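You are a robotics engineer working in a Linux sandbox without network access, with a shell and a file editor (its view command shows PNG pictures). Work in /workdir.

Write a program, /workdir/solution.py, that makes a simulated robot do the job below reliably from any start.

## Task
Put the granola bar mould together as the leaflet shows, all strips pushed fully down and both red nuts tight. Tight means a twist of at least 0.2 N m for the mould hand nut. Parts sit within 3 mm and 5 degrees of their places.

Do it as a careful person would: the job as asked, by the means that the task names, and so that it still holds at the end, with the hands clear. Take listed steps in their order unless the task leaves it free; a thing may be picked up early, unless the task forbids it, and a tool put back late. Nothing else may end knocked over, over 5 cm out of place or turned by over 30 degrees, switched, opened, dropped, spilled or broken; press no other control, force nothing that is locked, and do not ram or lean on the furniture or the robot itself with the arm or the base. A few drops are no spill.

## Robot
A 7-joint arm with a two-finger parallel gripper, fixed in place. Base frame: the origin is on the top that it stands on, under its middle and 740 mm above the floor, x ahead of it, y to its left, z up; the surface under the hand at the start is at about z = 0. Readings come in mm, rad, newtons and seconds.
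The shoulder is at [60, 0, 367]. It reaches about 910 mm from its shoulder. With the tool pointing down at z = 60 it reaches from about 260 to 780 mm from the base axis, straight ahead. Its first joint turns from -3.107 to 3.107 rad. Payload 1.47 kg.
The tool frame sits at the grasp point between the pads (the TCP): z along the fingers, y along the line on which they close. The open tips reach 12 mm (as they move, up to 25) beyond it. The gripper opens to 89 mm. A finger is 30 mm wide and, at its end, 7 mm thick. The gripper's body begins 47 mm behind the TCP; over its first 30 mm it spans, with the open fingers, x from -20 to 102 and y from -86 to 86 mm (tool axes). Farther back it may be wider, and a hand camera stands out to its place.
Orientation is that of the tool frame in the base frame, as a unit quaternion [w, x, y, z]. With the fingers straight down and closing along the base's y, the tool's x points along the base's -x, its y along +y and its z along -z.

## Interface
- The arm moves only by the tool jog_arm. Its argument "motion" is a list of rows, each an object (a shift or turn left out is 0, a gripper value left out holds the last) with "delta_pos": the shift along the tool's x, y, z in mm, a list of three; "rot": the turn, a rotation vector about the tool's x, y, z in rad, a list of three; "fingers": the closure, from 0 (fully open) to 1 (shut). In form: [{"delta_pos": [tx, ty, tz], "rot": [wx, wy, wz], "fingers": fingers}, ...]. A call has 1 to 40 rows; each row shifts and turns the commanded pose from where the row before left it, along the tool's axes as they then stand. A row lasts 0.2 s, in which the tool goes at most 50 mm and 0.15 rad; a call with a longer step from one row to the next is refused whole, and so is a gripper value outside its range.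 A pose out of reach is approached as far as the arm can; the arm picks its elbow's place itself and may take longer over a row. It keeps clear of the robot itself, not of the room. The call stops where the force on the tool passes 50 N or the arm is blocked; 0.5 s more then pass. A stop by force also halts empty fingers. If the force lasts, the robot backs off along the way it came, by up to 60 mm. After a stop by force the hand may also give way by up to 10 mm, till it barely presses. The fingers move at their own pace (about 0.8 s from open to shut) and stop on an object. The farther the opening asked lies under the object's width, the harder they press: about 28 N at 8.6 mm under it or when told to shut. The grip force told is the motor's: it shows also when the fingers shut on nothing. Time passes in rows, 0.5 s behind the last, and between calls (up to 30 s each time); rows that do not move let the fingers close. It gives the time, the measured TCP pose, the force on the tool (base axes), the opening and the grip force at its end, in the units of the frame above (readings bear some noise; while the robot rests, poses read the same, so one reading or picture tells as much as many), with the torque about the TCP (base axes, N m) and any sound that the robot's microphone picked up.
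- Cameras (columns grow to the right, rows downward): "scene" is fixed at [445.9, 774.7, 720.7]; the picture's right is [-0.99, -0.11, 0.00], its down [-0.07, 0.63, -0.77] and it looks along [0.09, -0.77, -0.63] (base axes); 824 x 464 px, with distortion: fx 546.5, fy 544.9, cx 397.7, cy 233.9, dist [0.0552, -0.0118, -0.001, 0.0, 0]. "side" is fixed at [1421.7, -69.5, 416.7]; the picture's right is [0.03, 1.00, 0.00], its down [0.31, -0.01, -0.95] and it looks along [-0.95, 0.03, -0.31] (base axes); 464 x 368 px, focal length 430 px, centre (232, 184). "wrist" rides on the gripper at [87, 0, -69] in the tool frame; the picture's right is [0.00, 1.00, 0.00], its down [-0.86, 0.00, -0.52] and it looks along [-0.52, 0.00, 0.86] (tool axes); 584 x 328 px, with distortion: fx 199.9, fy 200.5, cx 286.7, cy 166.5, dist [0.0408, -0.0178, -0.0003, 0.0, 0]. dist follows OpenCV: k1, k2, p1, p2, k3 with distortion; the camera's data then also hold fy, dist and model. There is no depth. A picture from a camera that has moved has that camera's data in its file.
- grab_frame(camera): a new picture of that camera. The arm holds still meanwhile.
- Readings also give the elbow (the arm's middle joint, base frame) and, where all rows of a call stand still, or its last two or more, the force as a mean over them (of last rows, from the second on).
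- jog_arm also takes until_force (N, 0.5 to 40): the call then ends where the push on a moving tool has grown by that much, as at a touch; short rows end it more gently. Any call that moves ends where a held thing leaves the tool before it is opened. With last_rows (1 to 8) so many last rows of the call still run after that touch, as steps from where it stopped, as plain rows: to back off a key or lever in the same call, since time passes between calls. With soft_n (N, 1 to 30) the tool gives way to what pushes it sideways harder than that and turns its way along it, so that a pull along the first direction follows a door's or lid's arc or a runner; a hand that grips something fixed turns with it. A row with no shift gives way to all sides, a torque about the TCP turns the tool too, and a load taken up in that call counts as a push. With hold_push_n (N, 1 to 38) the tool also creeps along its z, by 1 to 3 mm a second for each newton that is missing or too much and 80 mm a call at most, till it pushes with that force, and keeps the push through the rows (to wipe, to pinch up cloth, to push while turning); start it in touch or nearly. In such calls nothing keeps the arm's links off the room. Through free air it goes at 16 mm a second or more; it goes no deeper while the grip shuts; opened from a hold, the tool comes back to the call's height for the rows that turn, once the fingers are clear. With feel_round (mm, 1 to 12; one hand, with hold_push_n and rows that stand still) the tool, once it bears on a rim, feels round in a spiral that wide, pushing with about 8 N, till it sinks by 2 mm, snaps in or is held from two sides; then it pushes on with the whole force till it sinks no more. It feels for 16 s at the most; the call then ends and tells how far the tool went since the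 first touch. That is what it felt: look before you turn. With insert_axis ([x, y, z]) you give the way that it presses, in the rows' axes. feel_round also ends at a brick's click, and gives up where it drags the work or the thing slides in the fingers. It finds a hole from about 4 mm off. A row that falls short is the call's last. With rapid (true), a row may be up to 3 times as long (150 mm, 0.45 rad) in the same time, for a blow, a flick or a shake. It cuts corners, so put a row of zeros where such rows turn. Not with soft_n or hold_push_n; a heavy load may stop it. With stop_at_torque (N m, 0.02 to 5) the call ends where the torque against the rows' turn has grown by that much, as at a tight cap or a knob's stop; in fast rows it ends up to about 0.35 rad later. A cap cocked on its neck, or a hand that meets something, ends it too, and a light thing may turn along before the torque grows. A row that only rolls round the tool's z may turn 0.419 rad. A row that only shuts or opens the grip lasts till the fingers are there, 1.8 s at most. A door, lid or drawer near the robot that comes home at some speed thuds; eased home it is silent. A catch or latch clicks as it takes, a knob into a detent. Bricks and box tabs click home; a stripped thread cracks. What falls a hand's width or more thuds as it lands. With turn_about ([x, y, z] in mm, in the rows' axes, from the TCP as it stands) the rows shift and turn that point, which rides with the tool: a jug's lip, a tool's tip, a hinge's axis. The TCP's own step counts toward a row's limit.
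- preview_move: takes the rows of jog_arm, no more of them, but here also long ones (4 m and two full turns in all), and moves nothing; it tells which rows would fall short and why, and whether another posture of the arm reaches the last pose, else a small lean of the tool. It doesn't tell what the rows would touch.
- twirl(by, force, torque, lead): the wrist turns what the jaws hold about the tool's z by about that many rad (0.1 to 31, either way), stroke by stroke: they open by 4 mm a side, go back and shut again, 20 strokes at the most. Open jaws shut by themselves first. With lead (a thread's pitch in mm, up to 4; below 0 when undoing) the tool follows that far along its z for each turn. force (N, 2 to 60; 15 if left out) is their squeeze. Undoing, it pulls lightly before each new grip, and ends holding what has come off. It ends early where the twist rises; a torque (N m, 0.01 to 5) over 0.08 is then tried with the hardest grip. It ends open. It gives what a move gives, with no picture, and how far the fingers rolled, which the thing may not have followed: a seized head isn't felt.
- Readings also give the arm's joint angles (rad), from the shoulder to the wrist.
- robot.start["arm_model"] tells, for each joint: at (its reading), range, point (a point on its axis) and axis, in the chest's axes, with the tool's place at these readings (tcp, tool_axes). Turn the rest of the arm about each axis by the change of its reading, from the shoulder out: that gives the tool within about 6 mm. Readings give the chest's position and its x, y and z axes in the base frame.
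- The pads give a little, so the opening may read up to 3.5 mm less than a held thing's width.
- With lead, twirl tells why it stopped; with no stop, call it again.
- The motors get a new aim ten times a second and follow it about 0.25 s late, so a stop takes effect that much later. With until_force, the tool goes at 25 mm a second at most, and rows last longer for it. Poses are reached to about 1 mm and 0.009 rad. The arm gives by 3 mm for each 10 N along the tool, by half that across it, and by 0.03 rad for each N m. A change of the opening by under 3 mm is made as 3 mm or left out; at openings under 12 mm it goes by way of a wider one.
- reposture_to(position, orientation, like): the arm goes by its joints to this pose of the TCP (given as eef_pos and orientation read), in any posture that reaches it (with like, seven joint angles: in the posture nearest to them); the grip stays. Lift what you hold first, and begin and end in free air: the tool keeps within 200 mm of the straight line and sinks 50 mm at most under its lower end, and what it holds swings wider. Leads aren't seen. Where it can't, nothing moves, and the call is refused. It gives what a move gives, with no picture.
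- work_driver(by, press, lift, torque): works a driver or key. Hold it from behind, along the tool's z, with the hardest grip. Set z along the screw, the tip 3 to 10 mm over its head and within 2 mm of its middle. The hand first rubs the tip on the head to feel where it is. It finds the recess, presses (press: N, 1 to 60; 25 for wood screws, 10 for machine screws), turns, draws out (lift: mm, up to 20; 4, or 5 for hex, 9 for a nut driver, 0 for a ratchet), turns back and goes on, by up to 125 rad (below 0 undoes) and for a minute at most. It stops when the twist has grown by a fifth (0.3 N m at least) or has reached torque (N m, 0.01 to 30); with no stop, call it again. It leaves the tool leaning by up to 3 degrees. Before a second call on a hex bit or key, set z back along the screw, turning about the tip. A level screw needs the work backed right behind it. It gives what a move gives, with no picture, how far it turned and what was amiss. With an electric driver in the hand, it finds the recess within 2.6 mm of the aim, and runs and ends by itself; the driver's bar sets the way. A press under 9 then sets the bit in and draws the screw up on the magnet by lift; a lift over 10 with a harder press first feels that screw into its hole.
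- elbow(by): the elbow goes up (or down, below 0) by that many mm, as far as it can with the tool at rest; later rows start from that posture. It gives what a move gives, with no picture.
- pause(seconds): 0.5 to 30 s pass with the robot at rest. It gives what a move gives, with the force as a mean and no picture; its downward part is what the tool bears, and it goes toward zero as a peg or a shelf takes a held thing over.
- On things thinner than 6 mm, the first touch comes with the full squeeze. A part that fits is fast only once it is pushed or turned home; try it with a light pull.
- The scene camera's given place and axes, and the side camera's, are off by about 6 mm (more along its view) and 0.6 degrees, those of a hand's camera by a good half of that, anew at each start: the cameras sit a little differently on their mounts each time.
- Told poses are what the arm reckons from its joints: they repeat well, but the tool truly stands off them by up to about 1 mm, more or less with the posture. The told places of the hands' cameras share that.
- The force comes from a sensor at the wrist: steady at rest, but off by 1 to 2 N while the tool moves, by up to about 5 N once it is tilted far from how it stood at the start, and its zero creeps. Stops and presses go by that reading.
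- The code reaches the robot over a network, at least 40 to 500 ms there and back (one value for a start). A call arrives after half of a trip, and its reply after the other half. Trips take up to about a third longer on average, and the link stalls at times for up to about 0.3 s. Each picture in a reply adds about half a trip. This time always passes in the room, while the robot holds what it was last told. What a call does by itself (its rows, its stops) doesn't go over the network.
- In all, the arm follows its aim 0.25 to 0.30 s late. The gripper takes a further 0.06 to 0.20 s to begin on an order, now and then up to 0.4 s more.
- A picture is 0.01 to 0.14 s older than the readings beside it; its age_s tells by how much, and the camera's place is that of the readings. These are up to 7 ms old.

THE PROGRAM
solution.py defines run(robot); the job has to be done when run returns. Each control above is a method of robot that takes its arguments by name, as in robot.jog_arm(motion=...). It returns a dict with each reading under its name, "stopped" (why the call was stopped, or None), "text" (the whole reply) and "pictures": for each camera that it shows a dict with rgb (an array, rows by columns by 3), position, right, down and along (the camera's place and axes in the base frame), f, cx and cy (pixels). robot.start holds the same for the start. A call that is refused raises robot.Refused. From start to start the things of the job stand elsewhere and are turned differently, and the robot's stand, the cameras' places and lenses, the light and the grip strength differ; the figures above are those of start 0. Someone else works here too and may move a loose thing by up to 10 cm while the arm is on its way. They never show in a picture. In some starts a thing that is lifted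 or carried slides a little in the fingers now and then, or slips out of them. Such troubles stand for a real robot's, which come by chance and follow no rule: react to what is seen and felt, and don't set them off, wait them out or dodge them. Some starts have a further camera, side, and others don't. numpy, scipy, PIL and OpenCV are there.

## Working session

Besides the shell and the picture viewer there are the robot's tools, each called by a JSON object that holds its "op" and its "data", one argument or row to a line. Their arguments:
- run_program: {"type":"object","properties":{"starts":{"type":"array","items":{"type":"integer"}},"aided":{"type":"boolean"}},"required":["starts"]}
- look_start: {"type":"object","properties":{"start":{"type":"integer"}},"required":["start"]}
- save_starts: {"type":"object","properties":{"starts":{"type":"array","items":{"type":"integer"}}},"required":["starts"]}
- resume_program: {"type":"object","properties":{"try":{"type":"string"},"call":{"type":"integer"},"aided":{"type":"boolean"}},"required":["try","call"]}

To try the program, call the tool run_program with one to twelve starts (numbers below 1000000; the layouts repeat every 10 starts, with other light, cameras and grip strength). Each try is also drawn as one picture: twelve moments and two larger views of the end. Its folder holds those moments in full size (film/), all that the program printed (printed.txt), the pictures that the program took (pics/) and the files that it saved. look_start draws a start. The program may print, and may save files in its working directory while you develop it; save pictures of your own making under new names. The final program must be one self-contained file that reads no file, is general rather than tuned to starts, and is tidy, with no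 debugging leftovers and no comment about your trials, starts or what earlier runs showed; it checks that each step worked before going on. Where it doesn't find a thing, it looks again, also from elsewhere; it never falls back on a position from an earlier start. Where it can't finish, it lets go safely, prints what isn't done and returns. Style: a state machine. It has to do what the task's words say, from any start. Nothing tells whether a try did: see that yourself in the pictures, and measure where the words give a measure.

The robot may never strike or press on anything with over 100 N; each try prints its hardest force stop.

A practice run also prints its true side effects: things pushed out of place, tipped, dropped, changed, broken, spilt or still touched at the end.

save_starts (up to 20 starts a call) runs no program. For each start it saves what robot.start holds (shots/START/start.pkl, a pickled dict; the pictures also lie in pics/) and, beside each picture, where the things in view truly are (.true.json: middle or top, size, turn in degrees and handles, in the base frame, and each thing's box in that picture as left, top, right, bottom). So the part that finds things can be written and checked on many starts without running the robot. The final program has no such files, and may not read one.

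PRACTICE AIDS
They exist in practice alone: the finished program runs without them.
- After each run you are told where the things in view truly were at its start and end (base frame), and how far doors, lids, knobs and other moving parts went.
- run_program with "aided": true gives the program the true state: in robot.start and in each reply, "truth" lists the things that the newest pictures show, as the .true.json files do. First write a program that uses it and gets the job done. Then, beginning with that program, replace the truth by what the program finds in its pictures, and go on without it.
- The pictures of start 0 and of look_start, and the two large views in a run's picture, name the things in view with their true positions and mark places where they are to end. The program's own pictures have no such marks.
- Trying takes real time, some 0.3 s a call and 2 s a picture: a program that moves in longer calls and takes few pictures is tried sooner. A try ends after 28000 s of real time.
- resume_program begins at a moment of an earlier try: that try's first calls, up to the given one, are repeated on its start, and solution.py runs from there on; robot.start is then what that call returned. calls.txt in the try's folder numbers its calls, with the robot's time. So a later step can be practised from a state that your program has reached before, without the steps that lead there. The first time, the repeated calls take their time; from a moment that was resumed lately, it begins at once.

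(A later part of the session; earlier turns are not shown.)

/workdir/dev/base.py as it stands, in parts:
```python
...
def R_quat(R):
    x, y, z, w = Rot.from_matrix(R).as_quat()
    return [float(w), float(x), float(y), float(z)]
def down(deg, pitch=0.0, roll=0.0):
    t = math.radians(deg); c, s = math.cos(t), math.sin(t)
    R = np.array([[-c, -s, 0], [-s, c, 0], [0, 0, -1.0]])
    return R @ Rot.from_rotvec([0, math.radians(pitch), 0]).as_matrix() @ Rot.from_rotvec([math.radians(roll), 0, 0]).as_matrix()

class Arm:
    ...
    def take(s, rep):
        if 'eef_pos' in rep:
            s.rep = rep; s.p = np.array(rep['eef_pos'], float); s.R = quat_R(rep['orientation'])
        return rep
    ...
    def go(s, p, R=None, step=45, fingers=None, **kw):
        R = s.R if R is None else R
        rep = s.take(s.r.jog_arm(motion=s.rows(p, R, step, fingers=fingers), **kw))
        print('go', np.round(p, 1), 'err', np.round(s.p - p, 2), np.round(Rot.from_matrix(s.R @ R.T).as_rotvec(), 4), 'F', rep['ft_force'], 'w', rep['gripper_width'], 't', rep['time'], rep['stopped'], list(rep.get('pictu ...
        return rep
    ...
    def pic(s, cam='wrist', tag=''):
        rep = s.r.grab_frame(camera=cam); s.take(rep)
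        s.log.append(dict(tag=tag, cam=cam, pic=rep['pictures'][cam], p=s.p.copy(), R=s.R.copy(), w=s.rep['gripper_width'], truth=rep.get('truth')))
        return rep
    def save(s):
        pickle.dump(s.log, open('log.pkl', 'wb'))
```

```bash
cd /workdir; ls runs/002_start0 runs/002_start0/pics | head -70; head -c 5000 runs/002_start0/printed.txt; cat runs/002_start0/calls.txt | cut -c1-200 | head -20
```

```text
runs/002_start0:
calls.txt
film
film.png
log.pkl
pics
printed.txt
solution.py

runs/002_start0/pics:
000_scene.json
000_scene.png
000_side.json
000_side.png
000_wrist.json
000_wrist.png
003_wrist.json
003_wrist.png
006_wrist.json
006_wrist.png
008_wrist.json
008_wrist.png
010_wrist.json
010_wrist.png
013_wrist.json
013_wrist.png
015_wrist.json
015_wrist.png
018_wrist.json
018_wrist.png
020_wrist.json
020_wrist.png
022_wrist.json
022_wrist.png
025_wrist.json
025_wrist.png
029_wrist.json
029_wrist.png
031_wrist.json
031_wrist.png
034_wrist.json
034_wrist.png
036_wrist.json
036_wrist.png
039_wrist.json
039_wrist.png
041_wrist.json
041_wrist.png
044_wrist.json
044_wrist.png
047_wrist.json
047_wrist.png
049_wrist.json
049_wrist.png
052_wrist.json
052_wrist.png
go [460.8 -44.9 380. ] err [ 0.  -0.3  0.7] [-0.002 -0.002 -0.002] F [0.2, 0.0, 0.0] w 88.8 t 1.1 None []
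time: 1.1
eef_pos: [460.8, -45.2, 380.7]
orientation: [0.001, -0.001, 1.0, -0.001]
ft_force: [0.2, 0.0, 0.0]
torque: [0.0, 0.02, 0.0]
gripper_width: 88.8
grip_force: 0.1
joint angles: [-1.621, -0.852, 1.087, 2.093, 0.73, 1.543, 2.395]
elbow: [117.1, 202.1, 578.1]
joints allow a turn about the tool's z of: [1.047, -5.934]
chest position: [-0.1, -0.0, 367.1]
chest axes: [[1.0, 0.0, 0.0], [0.0, 1.0, 0.0], [0.0, 0.0, 1.0]]
time: 4.0
eef_pos: [519.9, -60.2, 329.8]
orientation: [0.0, 0.925, -0.381, -0.003]
ft_force: [-0.1, -0.2, 0.1]
torque: [0.03, -0.03, 0.0]
gripper_width: 88.8
grip_force: 0.0
joint angles: [-0.236, -0.016, 0.103, 2.049, 0.003, 1.112, 0.649]
elbow: [107.8, -6.1, 661.0]
chest position: [-0.1, -0.0, 367.1]
chest axes: [[1.0, 0.0, 0.0], [0.0, 1.0, 0.0], [0.0, 0.0, 1.0]]
taken
dict_keys(['stopped', 'text', 'taken', 'truth', 'pictures'])
[{'name': 'end wall', 'centre': [779.0, -174.0, 19.0], 'size': [132.0, 8.0, 30.0], 'yaw': 132.0, 'tilt': 0, 'foot_top_z': [4.0, 34.0]}, {'name': 'bar divider', 'centre': [756.0, -195.0, 19.0], 'size': [132.0, 5.0, 30.0], 'yaw': 132.0, 'tilt': 0, 'foot_top_z': [4.0, 34.0]}, {'name': 'end wall', 'centre': [733.0, -216.0, 19.0], 'size': [132.0, 8.0, 30.0], 'yaw': 132.0, 'tilt': 0, 'foot_top_z': [4.0, 34.0]}, {'name': 'bar divider', 'centre': [710.0, -236.0, 19.0], 'size': [132.0, 5.0, 30.0], 'yaw': 132.0, 'tilt': 0, 'foot_top_z': [4.0, 34.0]}, {'name': 'bar divider', 'centre': [687.0, -257.0, 19.0], 'size': [132.0, 5.0, 30.0], 'yaw': 132.0, 'tilt': 0, 'foot_top_z': [4.0, 34.0]}, {'name': 'bar divider', 'centre': [664.0, -278.0, 19.0], 'size': [132.0, 5.0, 30.0], 'yaw': 132.0, 'tilt': 0, 'foot_top_z': [4.0, 34.0]}, {'name': 'long rail', 'centre': [641.0, -299.0, 22.0], 'size': [194.0, 5.0, 36.0], 'yaw': 132.0, 'tilt': 0, 'foot_top_z':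 [4.0, 40.0]}, {'name': 'long rail', 'centre': [618.0, -319.0, 22.0], 'size': [194.0, 5.0, 36.0], 'yaw': 132.0, 'tilt': 0, 'foot_top_z': [4.0, 40.0]}, {'name': 'long rail', 'centre': [595.0, -340.0, 22.0], 'size': [194.0, 5.0, 36.0], 'yaw': 132.0, 'tilt': 0, 'foot_top_z': [4.0, 40.0]}, {'name': 'pressing plate', 'centre': [307.0, 192.0, 21.0], 'size': [180.0, 120.0, 33.0], 'yaw': 140.0, 'tilt': 0, 'foot_top_z': [4.0, 37.0]}, {'name': 'clamp bar', 'centre': [225.0, 117.0, 20.0], 'size': [242.0, 26.0, 8.0], 'yaw': 140.0, 'tilt': 0, 'foot_top_z': [16.0, 24.0]}, {'name': 'mould hand nut', 'centre': [404.0, 239.0, 14.0], 'size': [27.0, 26.0, 20.0], 'yaw': 140.0, 'tilt': 0, 'foot_top_z': [4.0, 24.0]}, {'name': 'mould hand nut', 'centre': [335.0, 296.0, 14.0], 'size': [27.0, 26.0, 20.0], 'yaw': 140.0, 'tilt': 0, 'foot_top_z': [4.0, 24.0]}, {'name': 'bar mould slab', 'centre': [463.0, -74.0, 53.0], 'size': [250.0, 150.0, 106.0], 'yaw': 135.0, 'tilt': 0, 'foot_top_z': [0.0, 106.0]}, {'name': 'bar mould leaflet', 'centre': [283.0, -246.0, 133.0], 'size': [420.0, 193.0, 265.0], 'yaw': 137.0, 'tilt': 0, 'foot_top_z': [0.0, 265.0]}, {'name': 'bar mould parts tray', 'centre': [687.0, -257.0, 7.0], 'size': [260.0, 300.0, 13.0], 'yaw': 132.0, 'tilt': 0, 'foot_top_z': [0.0, 13.0]}]
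go [ 430 -110  330] err [ 0.4  0.3 -0.3] [-0.0032 -0.0078 -0.0032] F [0.3, -0.1, 0.1] w 88.8 t 7.6 None []
go [ 400 -140  260] err [-0.6 -0.3  0.2] [ 0.0048  0.001  -0.0006] F [-0.1, -0.2, 0.3] w 88.8 t 9.4 None []
go [ 400 -140  260] err [-0.9  0.9  0. ] [-0.0016  0.0012 -0.0044] F [0.1, -0.2, 0.4] w 88.8 t 11.7 None []
go [ 470 -190  240] err [0.3 0.9 0.4] [-0.0027  0.      0.0054] F [-0.2, 0.0, 0.4] w 88.8 t 14.1 None []
go [340 -70 240] err [ 1.6 -1.  -0.2] [ 0.0022 -0.0014 -0.0028] F [0.1, -0.2, 0.3] w 88.8 t 16.9 None []
go [ 400 -110  190] err [-0.9  1.7  0.3] [-0.0053 -0.001  -0.001 ] F [0.1, 0.1, 0.2] w 88.8 t 19.3 None []
go [463 -74 220] err [ 0.5 -0.9 -0.2] [0.0048 0.0041 0.0005] F [0.0, -0.2, -0.1] w 88.8 t 21.2 None []
go [463 -74 140] err [-0.4  0.5 -0.3] [-0.0008  0.0018  0.0031] F [0.0, -0.1, 0.1] w 88.8 t 22.8 None []
go [463 -74  80] err [ 0.  -0.8 -0.1] [ 0.0008 -0.0018  0.0023] F [0.1, -0.3, 0.2] w 88.8 t 24.4 None []
go [463 -74 180] err [-0.7  1.   0.9] [-0.0003 -0.0045  0.0023] F [-0.1, -0.4, 0.2] w 88.8 t 26.3 None []
go [463 -74 180] err [ 0.7 -0.5 -0.7] [-0.0018  0.0008 -0.005 ] F [0.0, -0.4, 0.1] w 88.8 t 29.6 None []
go [440 -50 140] err [ 0.1 -0.6  0.1] [-0.0018  0.0008 -0.0031] F [-0.2, 0.2, 0.2] w 88.8 t 32.0 None []
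go [ 690 -260  180] err [ 0.7  0.6 -1.1] [0.0023 0.0055 0.0058] F [0.4, 0.0, 0.3] w 88.8 t 34.8 None []
go [ 650 -250  100] err [0.3 0.6 0.3] [ 0.0029 -0.0034 -0.0023] F [-0.2, -0.2, 0.2] w 88.8 t 36.5 None []
go [ 690 -260  180] err [-0.5 -0.7 -0.2] [ 0.0008 -0.0018  0.0005] F [-0.5, -0.2, -0.1] w 88.8 t 40.2 None []
go [ 700 -200  100] err [ 0.4 -0.5 -0.5] [-0.0011 -0.0026  0.0005] F [-0.9, -0.2, -0.5] w 88.8 t 42.1 None []
go [ 620 -290  100] err [19.6 30.1 -0.8] [ 0.0086  0.0058 -0.6974] F [0.0, -0.2, 0.5] w 88.8 t 47.1 stopped1 1.1 s jog_arm
2 4.0 s reposture_to
3 4.2 s grab_frame
4 7.6 s jog_arm
5 7.9 s grab_frame
6 9.4 s jog_arm
7 9.7 s grab_frame
8 11.7 s jog_arm
9 12.0 s grab_frame
10 14.1 s jog_arm
11 14.3 s grab_frame
12 16.9 s jog_arm
13 17.3 s grab_frame
14 19.3 s jog_arm
15 19.7 s grab_frame
16 21.2 s jog_arm
17 21.5 s grab_frame
18 22.8 s jog_arm
19 23.1 s grab_frame
20 24.4 s jog_arm
```

View /workdir/runs/002_start0/film.png

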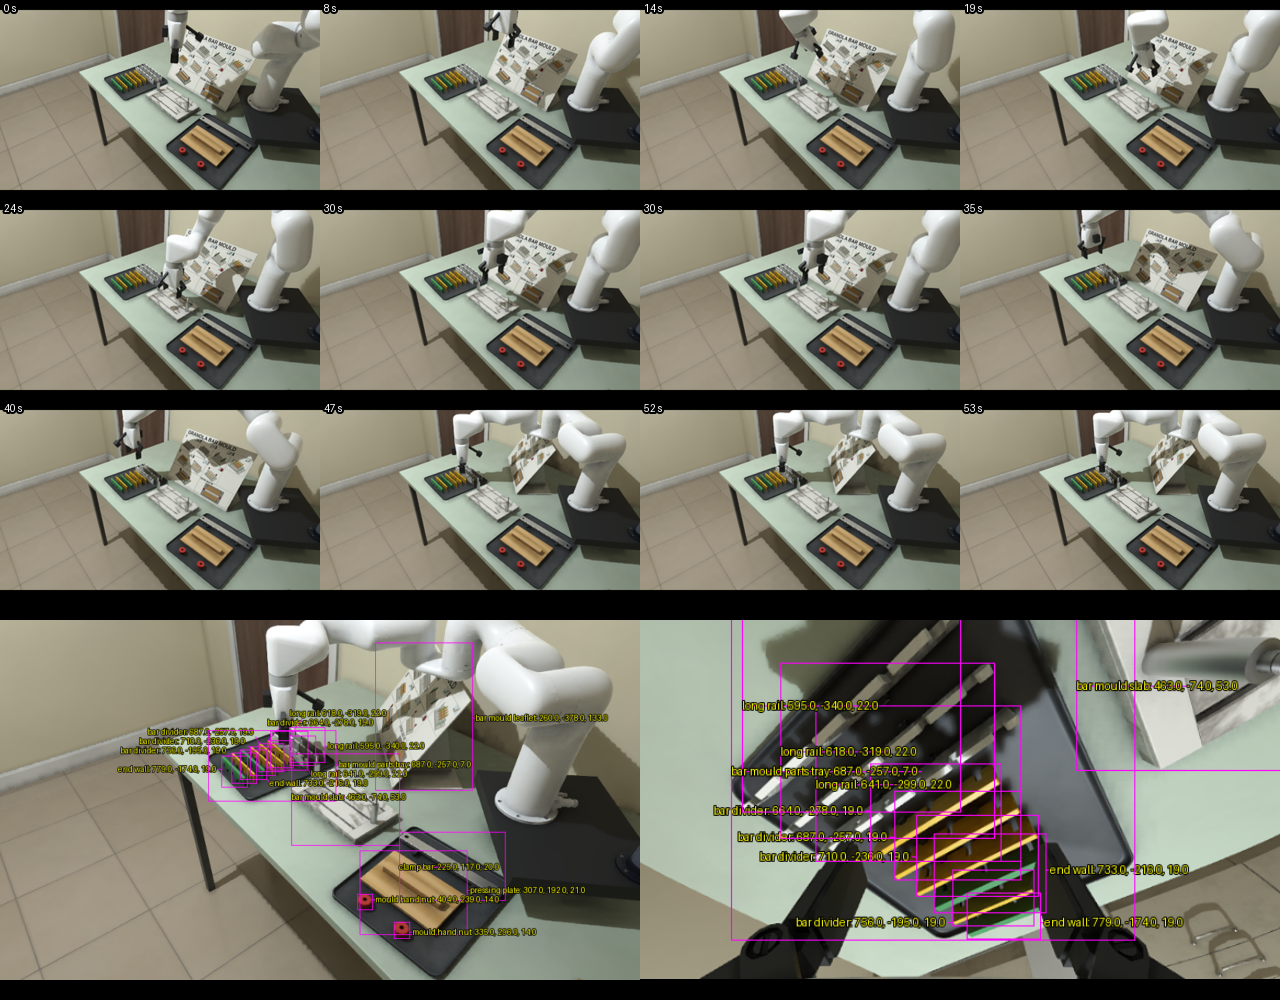

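```bash
cd /workdir; cat > dev/mont.py <<'EOF'
import sys, cv2, numpy as np, pickle
def mont(ims, out, cols=2, sc=1.6, labels=None):
    o=[]
    for i,im in enumerate(ims):
        im=cv2.resize(im,None,fx=sc,fy=sc,interpolation=cv2.INTER_CUBIC)
        if labels: cv2.putText(im,str(labels[i]),(5,20),0,0.6,(0,0,255),2)
        o.append(im)
    H=max(i.shape[0] for i in o); W=max(i.shape[1] for i in o)
    o=[cv2.copyMakeBorder(i,0,H-i.shape[0],0,W-i.shape[1],cv2.BORDER_CONSTANT) for i in o]
    while len(o)%cols: o.append(o[0]*0)
    cv2.imwrite(out,np.vstack([np.hstack(o[i:i+cols]) for i in range(0,len(o),cols)]))
if __name__=='__main__':
    L=pickle.load(open(sys.argv[1]+'/log.pkl','rb'))
    idx=[int(x) for x in sys.argv[3].split(',')]
    sc=float(sys.argv[4]) if len(sys.argv)>4 else 1.6
    cols=int(sys.argv[5]) if len(sys.argv)>5 else 2
    mont([np.ascontiguousarray(L[i]['pic']['rgb'][:,:,::-1]) for i in idx], sys.argv[2], cols, sc, ['%d %s'%(i,L[i]['tag']) for i in idx])
EOF
python3 dev/mont.py runs/002_start0 v/a.png 1,2,3,4,5,6; python3 dev/mont.py runs/002_start0 v/b.png 7,8,9,10,11,12;  python3 dev/mont.py runs/002_start0 v/c.png 13,14,15,16
```

```text
(no output)
```

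View /workdir/v/a.png

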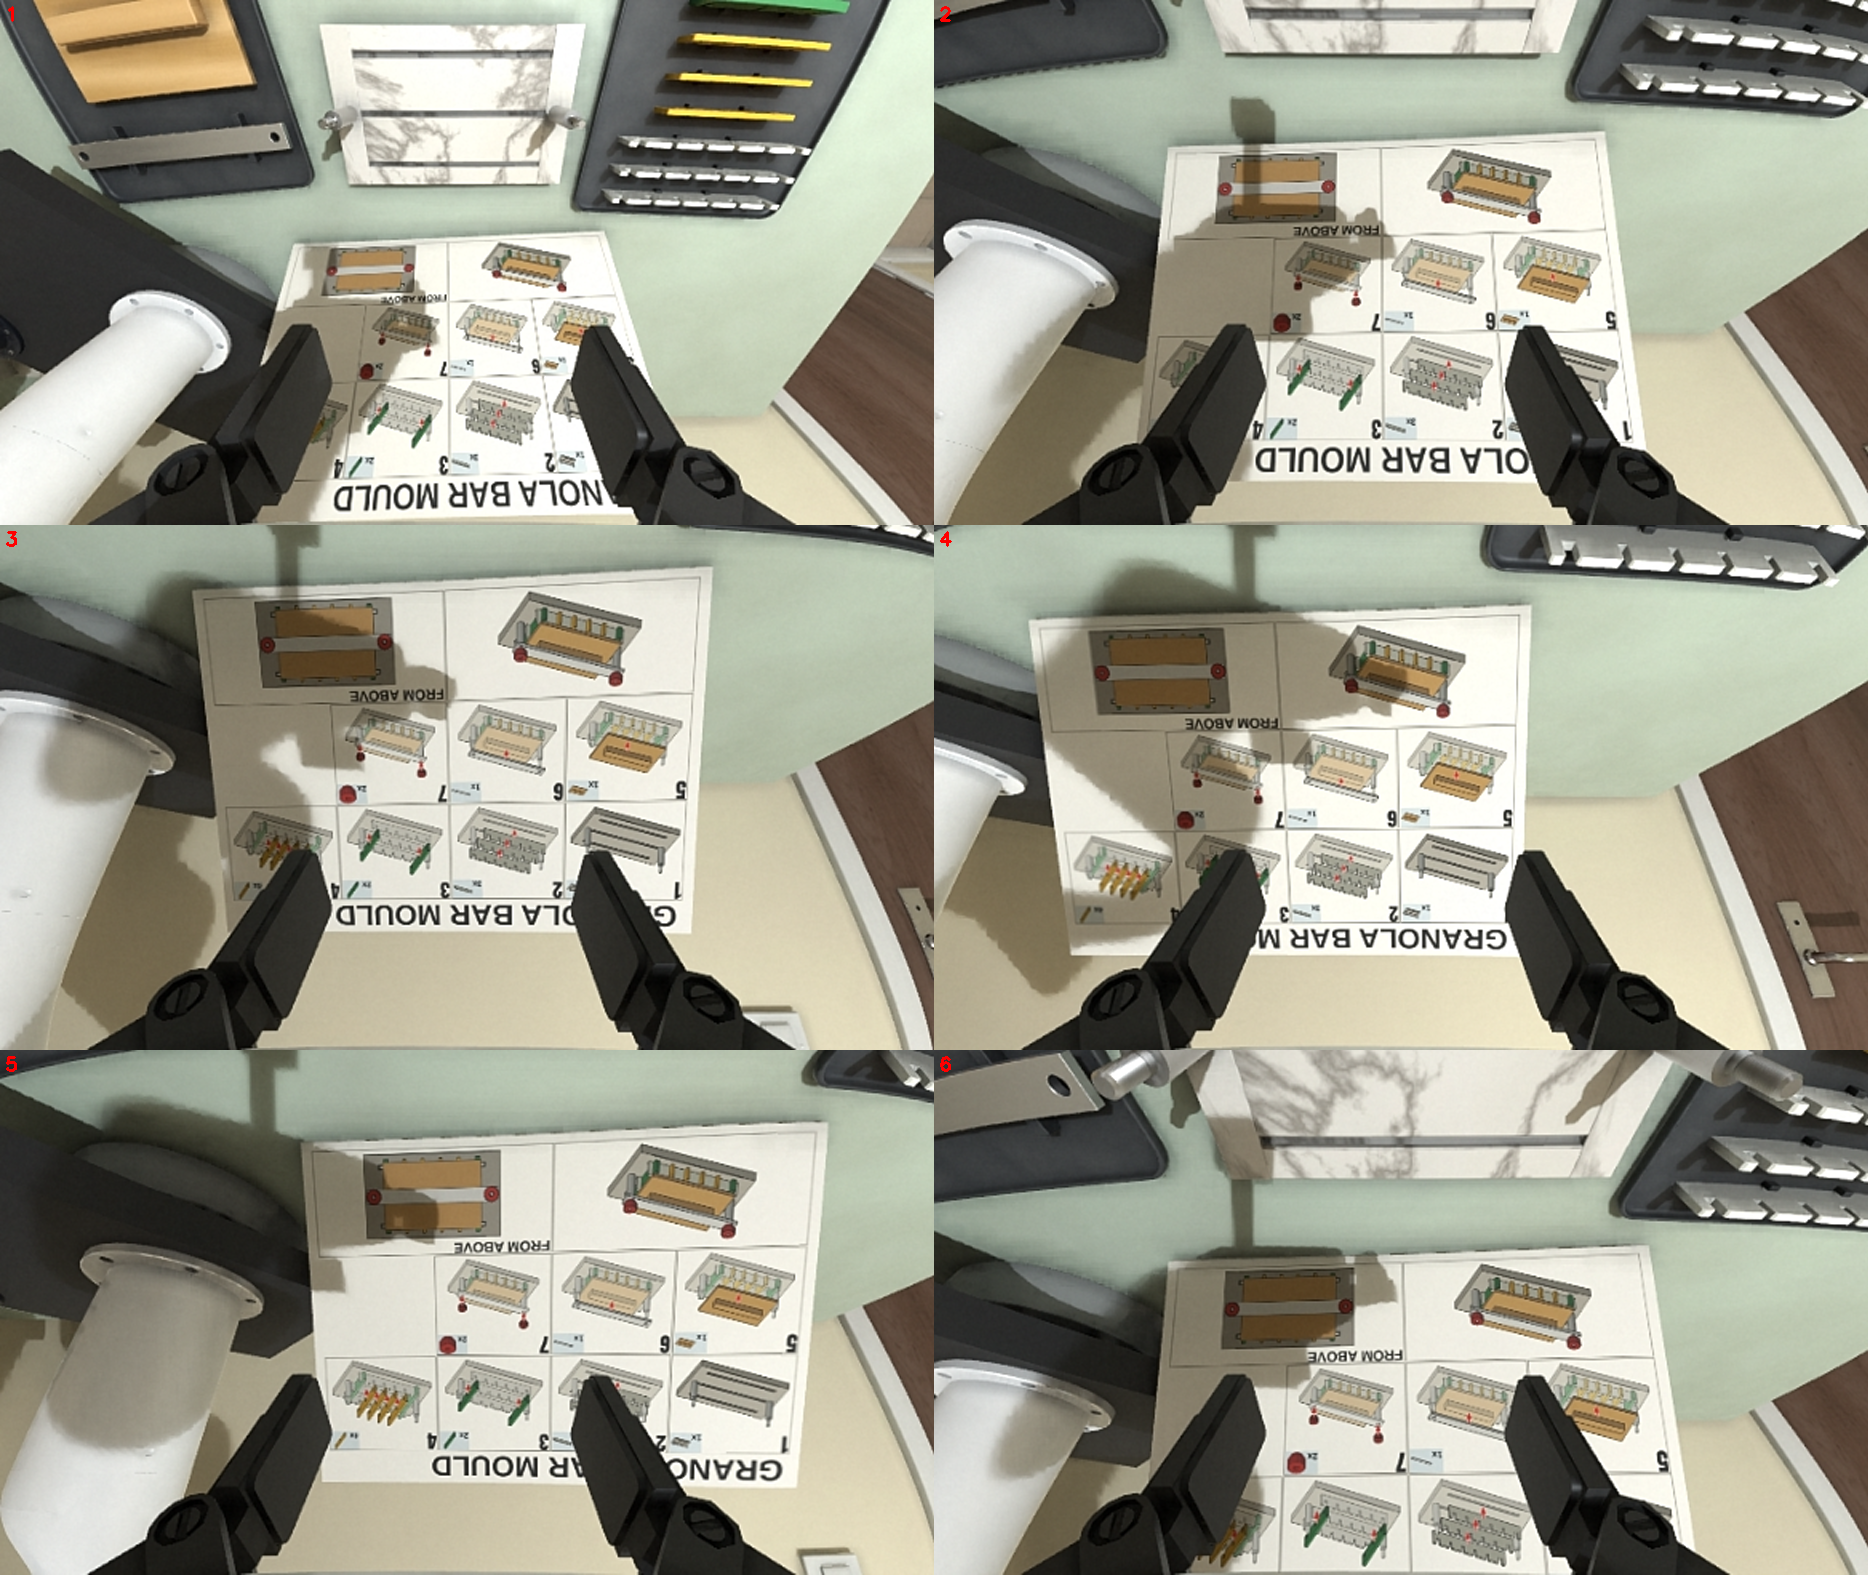

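View /workdir/v/b.png

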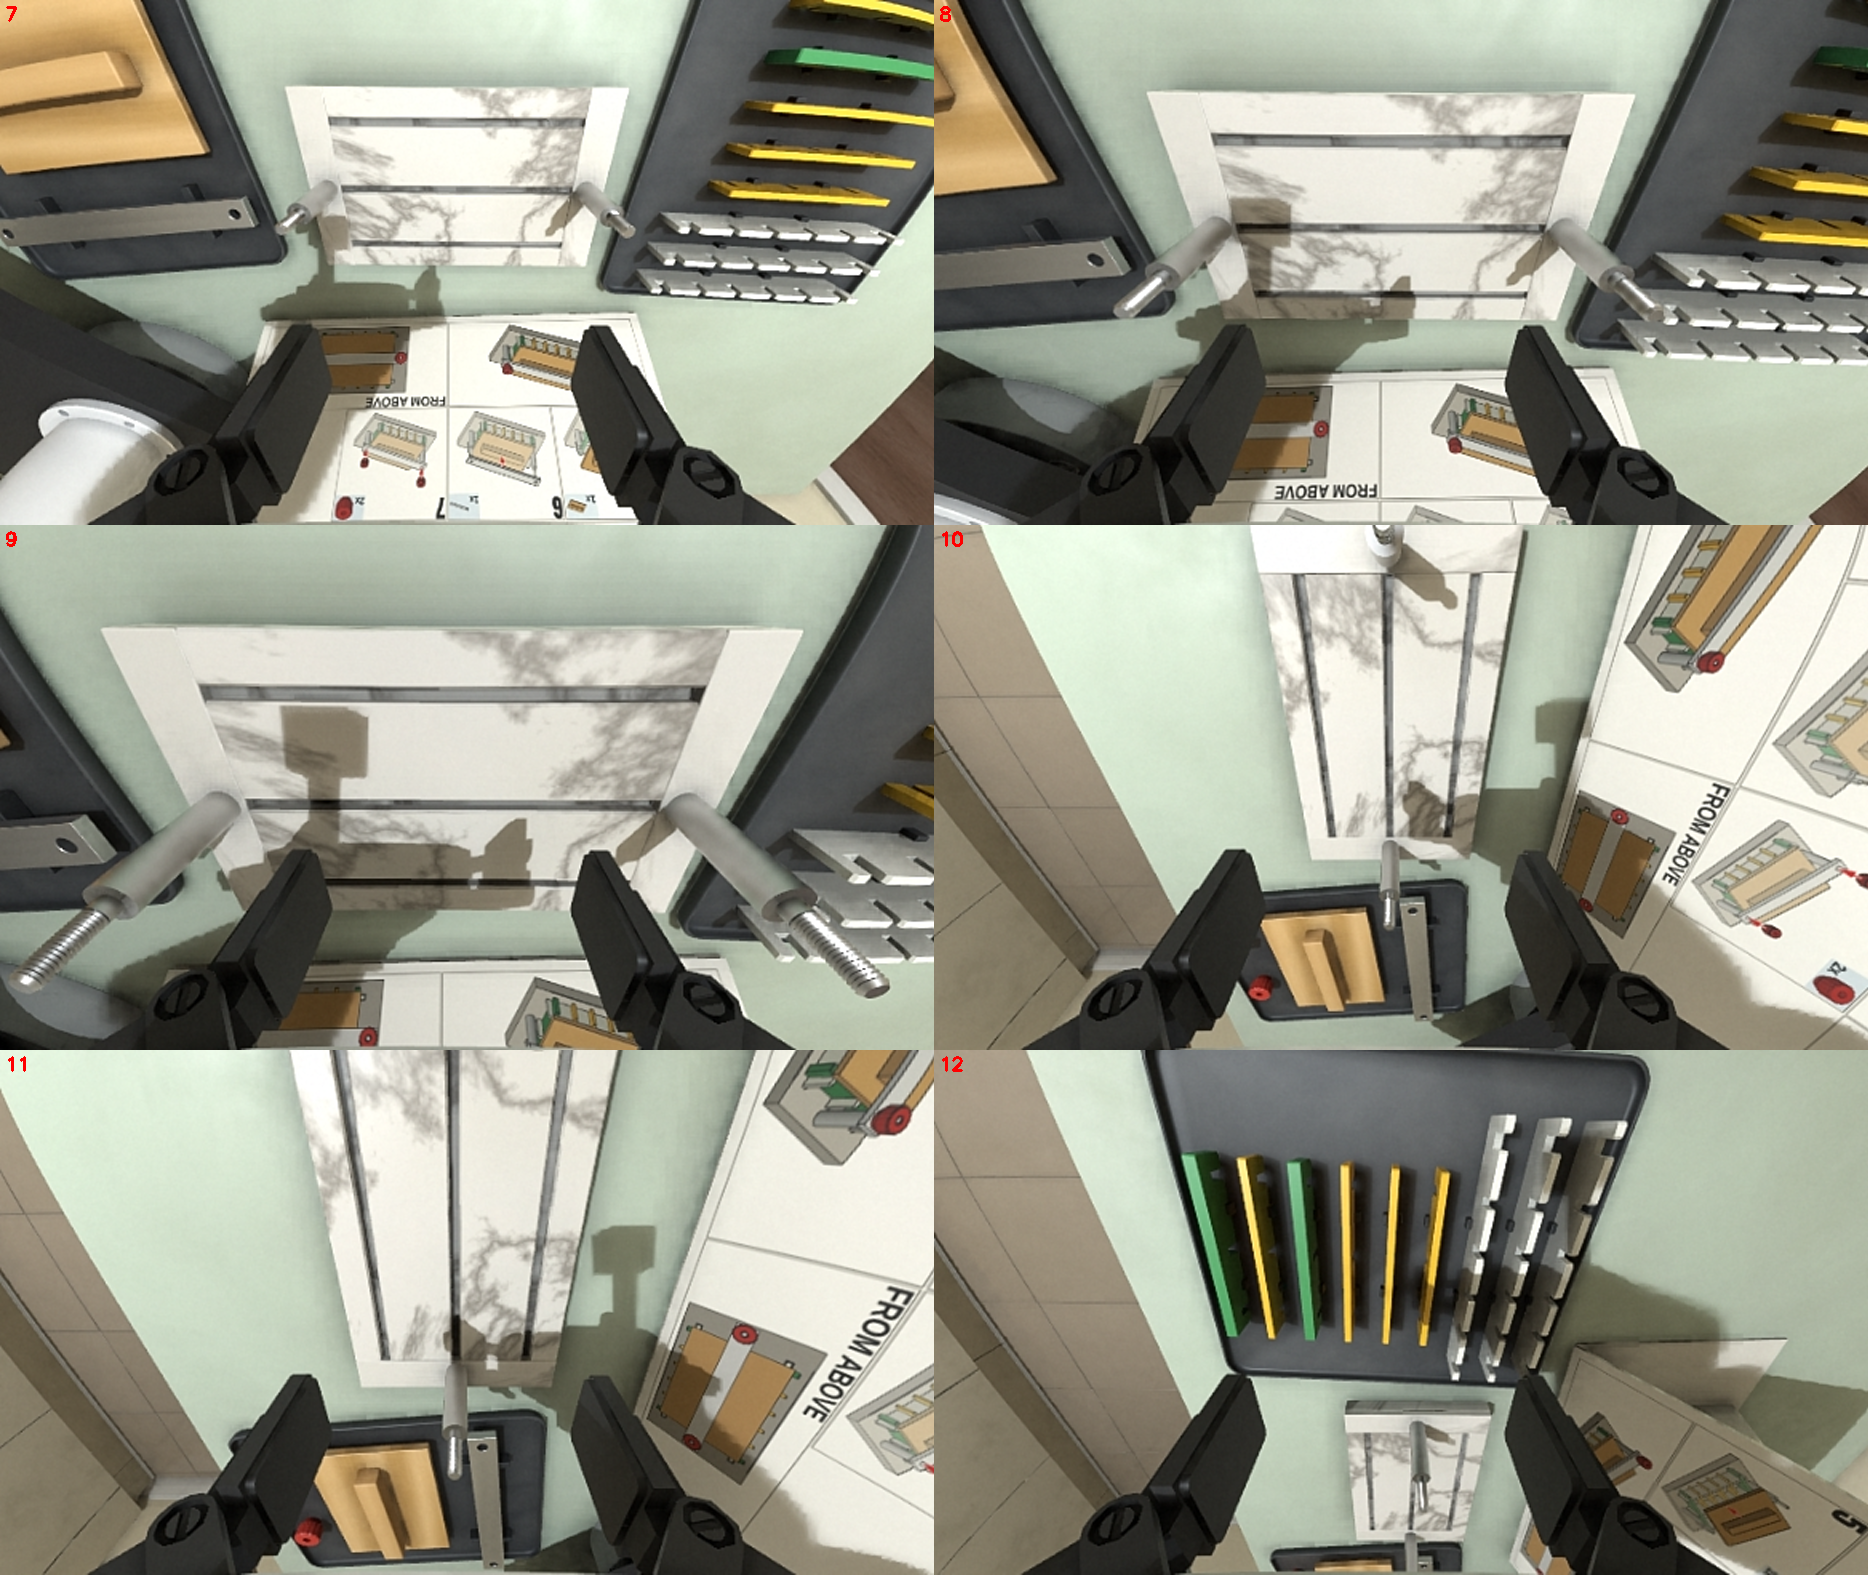

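View /workdir/v/c.png

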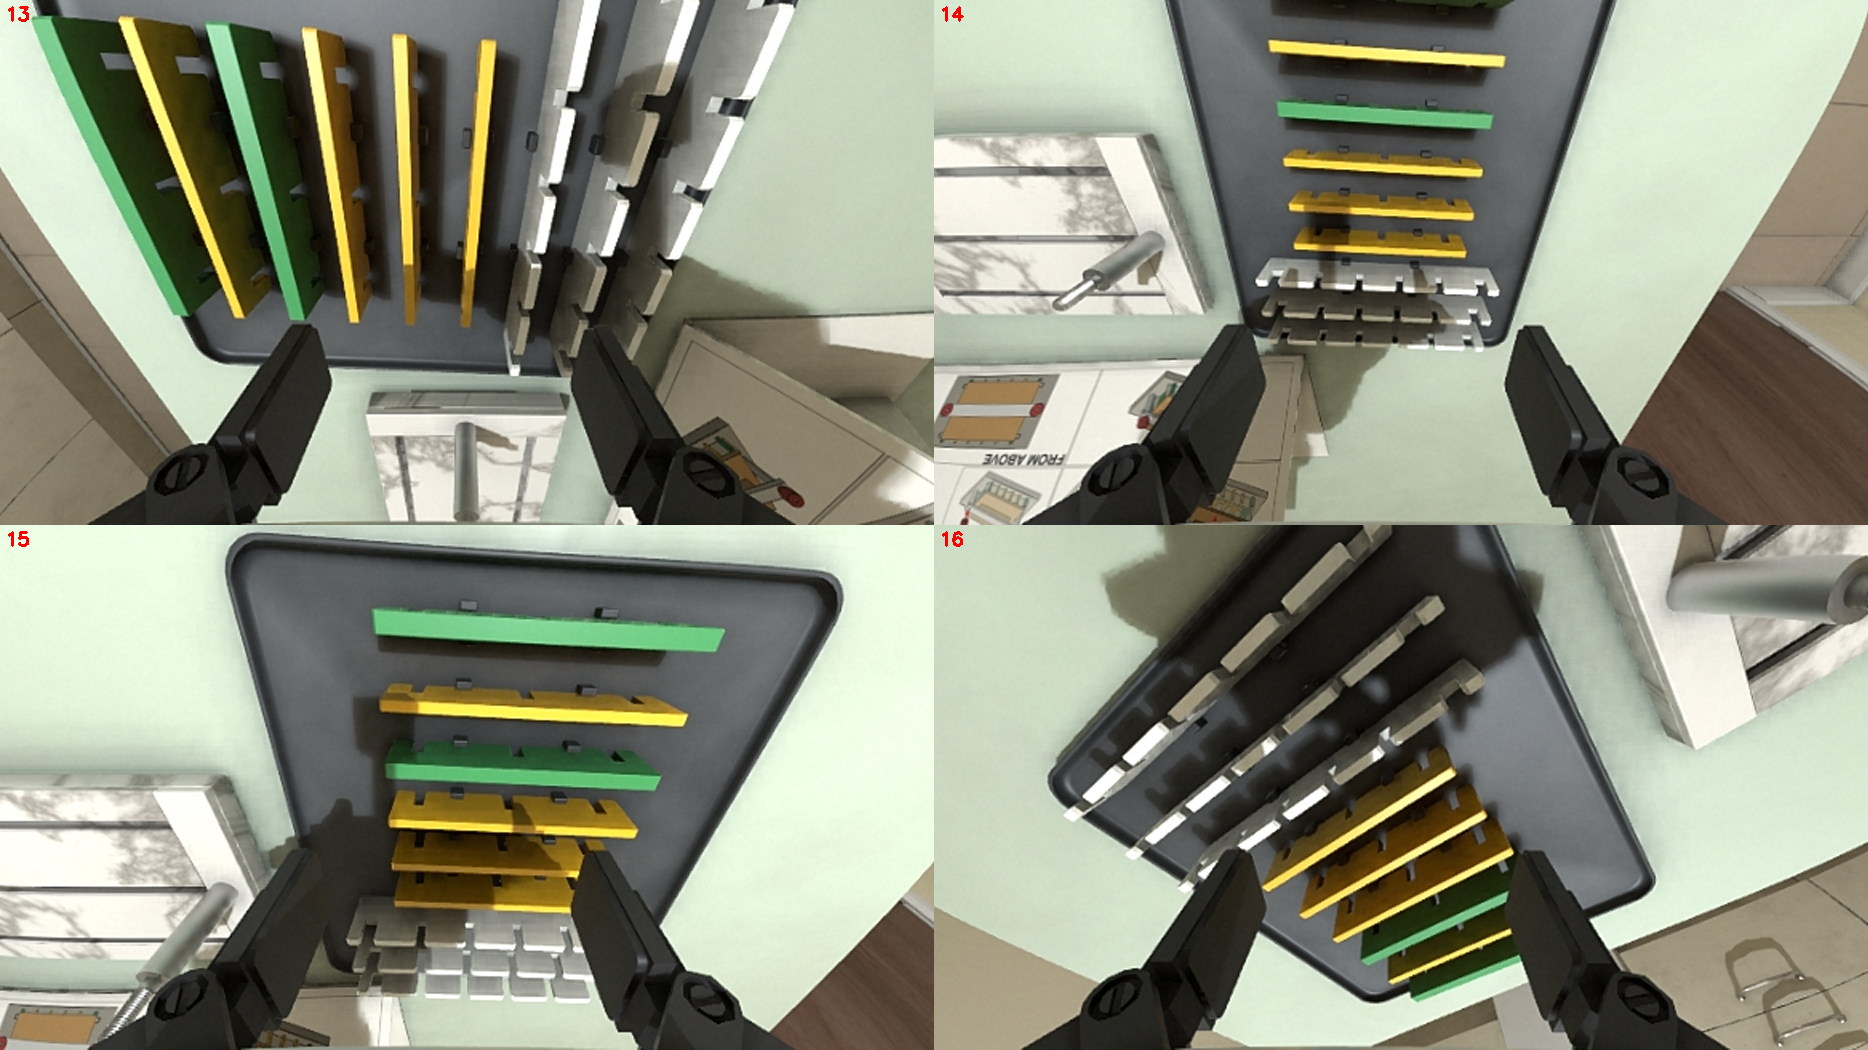

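```bash
cd /workdir; cat > dev/e2.py <<'EOF'
def run(robot):
    a = Arm(robot)
    r = a.go([a.p[0], a.p[1], 380])
    r = a.take(robot.reposture_to(position=[520, -60, 330], orientation=R_quat(down(135)), like=[-0.13, 0.1, 0, 1.9, 0, 1.1, 0.65]))
    S = np.array([463., -74, 0]); U = np.array([-.7071, .7071, 0]); V = np.array([.7071, .7071, 0]); Z = np.array([0, 0, 1.])
    def at(u, v, z, th, pitch=0, tag='', c=S):
        a.go(c + u * U + v * V + z * Z, down(th, pitch)); a.pic(tag=tag); print(a.rep['joint angles'], a.rep['elbow'])
    a.go(S + 250 * Z, down(225))
    # leaflet close
    at(0, -120, 250, 225, -25)
    at(-110, -200, 260, 225, -10)
    at(0, -200, 260, 225, -10)
    at(110, -200, 260, 225, -10)
    at(100, -130, 130, 225, -10)
    at(-100, -130, 130, 225, -10)
    a.go(S + 200 * Z, down(225))
    at(0, -60, 120, 225)
    at(0, -20, 60, 225)
    at(0, 20, 50, 225)
    at(0, 0, 150, 225)
    at(0, 0, 150, 135)
    at(0, 0, 50, 135)
    at(0, 0, 150, 135)
    at(90, 0, 150, 135)
    at(180, 0, 150, 135)
    at(0, 0, 150, 135)
    at(0, 0, 150, 45)
    at(0, 0, 60, 45)
    at(0, 0, 180, 45)
    a.go(S + 180 * Z, down(135))
    a.go([300, 190, 200], down(135)); a.pic()
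    a.go([370, 270, 80], down(140)); a.pic()
    a.go([404, 239, 50], down(140)); a.pic()
    a.go([307, 192, 100], down(140)); a.pic()
    a.go([235, 127, 100], down(140)); a.pic()
    a.go([307, 192, 150], down(140)); a.pic()
    a.go([280, 160, 120], down(230)); a.pic()
    a.go([340, 220, 100], down(230)); a.pic()
    a.go([340, 220, 200], down(135))
    a.go([690, -260, 200], down(135))
    a.go([690, -260, 200], down(222))
    a.go([755, -195, 50], down(222, -35)); a.pic()
    a.go([755, -195, 150], down(222));
    a.go([620, -320, 80], down(222)); a.pic()
    a.go([660, -280, 80], down(222)); a.pic()
    a.go([660, -280, 150], down(132))
    a.go([660, -280, 150], down(42))
    a.go([620, -320, 70], down(42, -20)); a.pic()
    a.go([660, -280, 150], down(42))
    a.save()
EOF
cat dev/base.py dev/e2.py > solution.py
```

```text
(no output)
```

{"op": "run_program", "data": {
  "starts": [0],
  "aided": true
}}

```text
start 0: the program ran to its end; ended at 97 s after 74 calls; force stops 0; side effects: none; picture: runs/003_start0/film.png
truly, at the start (base frame, mm): end wall middle [779.0, -174.0, 19.0], turned 132.0 degrees; bar divider middle [756.0, -195.0, 19.0], turned 132.0 degrees; end wall middle [733.0, -216.0, 19.0], turned 132.0 degrees; bar divider middle [710.0, -236.0, 19.0], turned 132.0 degrees; bar divider middle [687.0, -257.0, 19.0], turned 132.0 degrees; bar divider middle [664.0, -278.0, 19.0], turned 132.0 degrees; long rail middle [641.0, -299.0, 22.0], turned 132.0 degrees; long rail middle [618.0, -319.0, 22.0], turned 132.0 degrees; long rail middle [595.0, -340.0, 22.0], turned 132.0 degrees; pressing plate middle [307.0, 192.0, 21.0], turned 140.0 degrees; clamp bar middle [225.0, 117.0, 20.0], turned 140.0 degrees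; mould hand nut middle [404.0, 239.0, 14.0], turned 140.0 degrees; mould hand nut middle [335.0, 296.0, 14.0], turned 140.0 degrees; bar mould slab middle [463.0, -74.0, 53.0], turned 135.0 degrees; bar mould leaflet middle [283.0, -246.0, 133.0], turned 137.0 degrees; bar mould fittings tray middle [283.0, 186.0, 8.0], turned 140.0 degrees
truly, at the end (base frame, mm): end wall middle [779.0, -174.0, 19.0], turned 132.0 degrees; bar divider middle [756.0, -195.0, 19.0], turned 132.0 degrees; end wall middle [733.0, -216.0, 19.0], turned 132.0 degrees; bar divider middle [710.0, -236.0, 19.0], turned 132.0 degrees; bar divider middle [687.0, -257.0, 19.0], turned 132.0 degrees; bar divider middle [664.0, -278.0, 19.0], turned 132.0 degrees; long rail middle [641.0, -299.0, 22.0], turned 132.0 degrees; long rail middle [618.0, -319.0, 22.0], turned 132.0 degrees; long rail middle [595.0, -340.0, 22.0], turned 132.0 degrees; pressing plate middle [307.0, 192.0, 21.0], turned 140.0 degrees; clamp bar middle [225.0, 117.0, 20.0], turned 140.0 degrees; mould hand nut middle [404.0, 239.0, 14.0], turned 140.0 degrees; mould hand nut middle [335.0, 296.0, 14.0], turned 140.0 degrees; bar mould parts tray middle [687.0, -257.0, 7.0], turned 132.0 degrees; bar mould slab middle [463.0, -74.0, 53.0], turned 135.0 degrees; bar mould leaflet middle [283.0, -246.0, 133.0], turned 137.0 degrees
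649.9]
go [463. -74.  60.] err [ 0.7  0.2 -0.5] [-0.0034  0.0029  0.0005] F [0.0, 0.3, 0.4] w 88.8 t 48.5 None []
[0.07, 0.426, -0.204, 2.44, 0.283, 0.297, 1.965] [228.1, 0.9, 612.9]
go [463. -74. 180.] err [-0.2 -0.6  0.4] [ 0.0034 -0.0029  0.0005] F [-0.2, 0.0, 0.4] w 88.8 t 50.4 None []
[0.192, 0.056, -0.374, 2.454, 0.038, 0.634, 2.143] [128.0, -6.0, 657.0]
go [463. -74. 180.] err [ 0.1 -0.2  0.7] [-0.0011  0.0026  0.0014] F [0.1, -0.2, 0.1] w 88.8 t 54.0 None []
go [300 190 200] err [ 0.2  0.4 -0.7] [-0.0011  0.0026 -0.0005] F [-0.1, 0.0, 0.2] w 88.8 t 56.9 None []
go [370 270  80] err [-0.6 -0.3  1.1] [-0.0021 -0.0056 -0.0042] F [-0.5, 0.3, 0.4] w 88.8 t 59.6 None []
go [404 239  50] err [ 0.   1.2 -0.7] [0.0021 0.0056 0.0047] F [-0.2, -0.1, 0.0] w 88.8 t 62.0 None []
go [307 192 100] err [-0.5 -0.5 -0.5] [-0.0021 -0.0056 -0.0042] F [0.1, 0.1, 0.2] w 88.8 t 63.9 None []
go [235 127 100] err [1.  0.5 0.3] [0.0021 0.0056 0.004 ] F [-0.1, 0.1, 0.3] w 88.8 t 66.4 None []
go [307 192 150] err [ 0.  -0.5 -0.2] [0.    0.    0.004] F [-0.2, 0.0, 0.4] w 88.8 t 68.2 None []
go [280 160 120] err [-0.4  0.2 -0.2] [ 0.0027 -0.001  -0.0017] F [-0.7, -0.4, 0.1] w 88.8 t 71.8 None []
go [340 220 100] err [ 0.7 -0.9  0.1] [-0.0063 -0.0007 -0.0053] F [-0.1, -0.1, 0.3] w 88.8 t 73.5 None []
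go [340 220 200] err [0.1 0.6 0. ] [ 0.      0.     -0.0005] F [0.0, 0.1, 0.2] w 88.8 t 77.3 None []
go [ 690 -260  200] err [ 0.2  1.4 -1.7] [0.0071 0.0014 0.004 ] F [0.1, -0.2, 0.3] w 88.8 t 80.8 None []
go [ 690 -260  200] err [ 0.7 -0.2  2.1] [-0.0042 -0.0059 -0.001 ] F [-0.4, -0.2, 0.6] w 88.8 t 83.8 None []
go [ 755 -195   50] err [-41.8 -38.6  90.4] [ 2.420e-01 -2.775e-01  2.000e-04] F [0.0, 0.1, 1.1] w 88.8 t 86.1 None []
go [ 755 -195  150] err [-0.5  0.7 -0.4] [ 0.0016  0.007  -0.001 ] F [-0.3, -0.1, -0.3] w 88.8 t 87.8 None []
go [ 620 -320   80] err [109.7  99.3  55.2] [ 0.0012  0.0026 -0.001 ] F [-0.2, -0.1, 0.5] w 88.8 t 89.1 None []
go [ 660 -280   80] err [68.6 56.4 52.8] [-0.0013  0.0145 -0.001 ] F [0.3, 0.2, 0.4] w 88.8 t 90.7 None []
go [ 660 -280  150] err [ 64.7  50.7 -15.8] [0.0204 0.0029 1.4432] F [-0.2, -0.2, 0.3] w 88.8 t 92.3 None []
go [ 660 -280  150] err [ 62.7  46.3 -14.2] [ 0.0294 -0.0131  2.8051] F [-0.1, 0.0, 0.1] w 88.8 t 93.5 None []
go [ 620 -320   70] err [69.8 56.6 44.3] [-0.2562 -0.181   1.8502] F [-0.3, 0.1, 0.4] w 88.8 t 95.9 None []
go [ 660 -280  150] err [ 29.9  15.6 -34.5] [ 0.1493 -0.1379  1.8125] F [-0.1, 0.0, 0.1] w 88.8 t 97.3 None []
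```

```bash
cd /workdir; python3 dev/mont.py runs/003_start0 v/a.png 1,2,3,4,5,8; python3 dev/mont.py runs/003_start0 v/b.png 11,13,14,17,20,21;  python3 dev/mont.py runs/003_start0 v/c.png 19,22,23,24,25,26; python3 -c "
import cv2
im=cv2.imread('v/a.png'); cv2.imwrite('v/a.png',im[::-1,::-1])"
```

```text
(no output)
```

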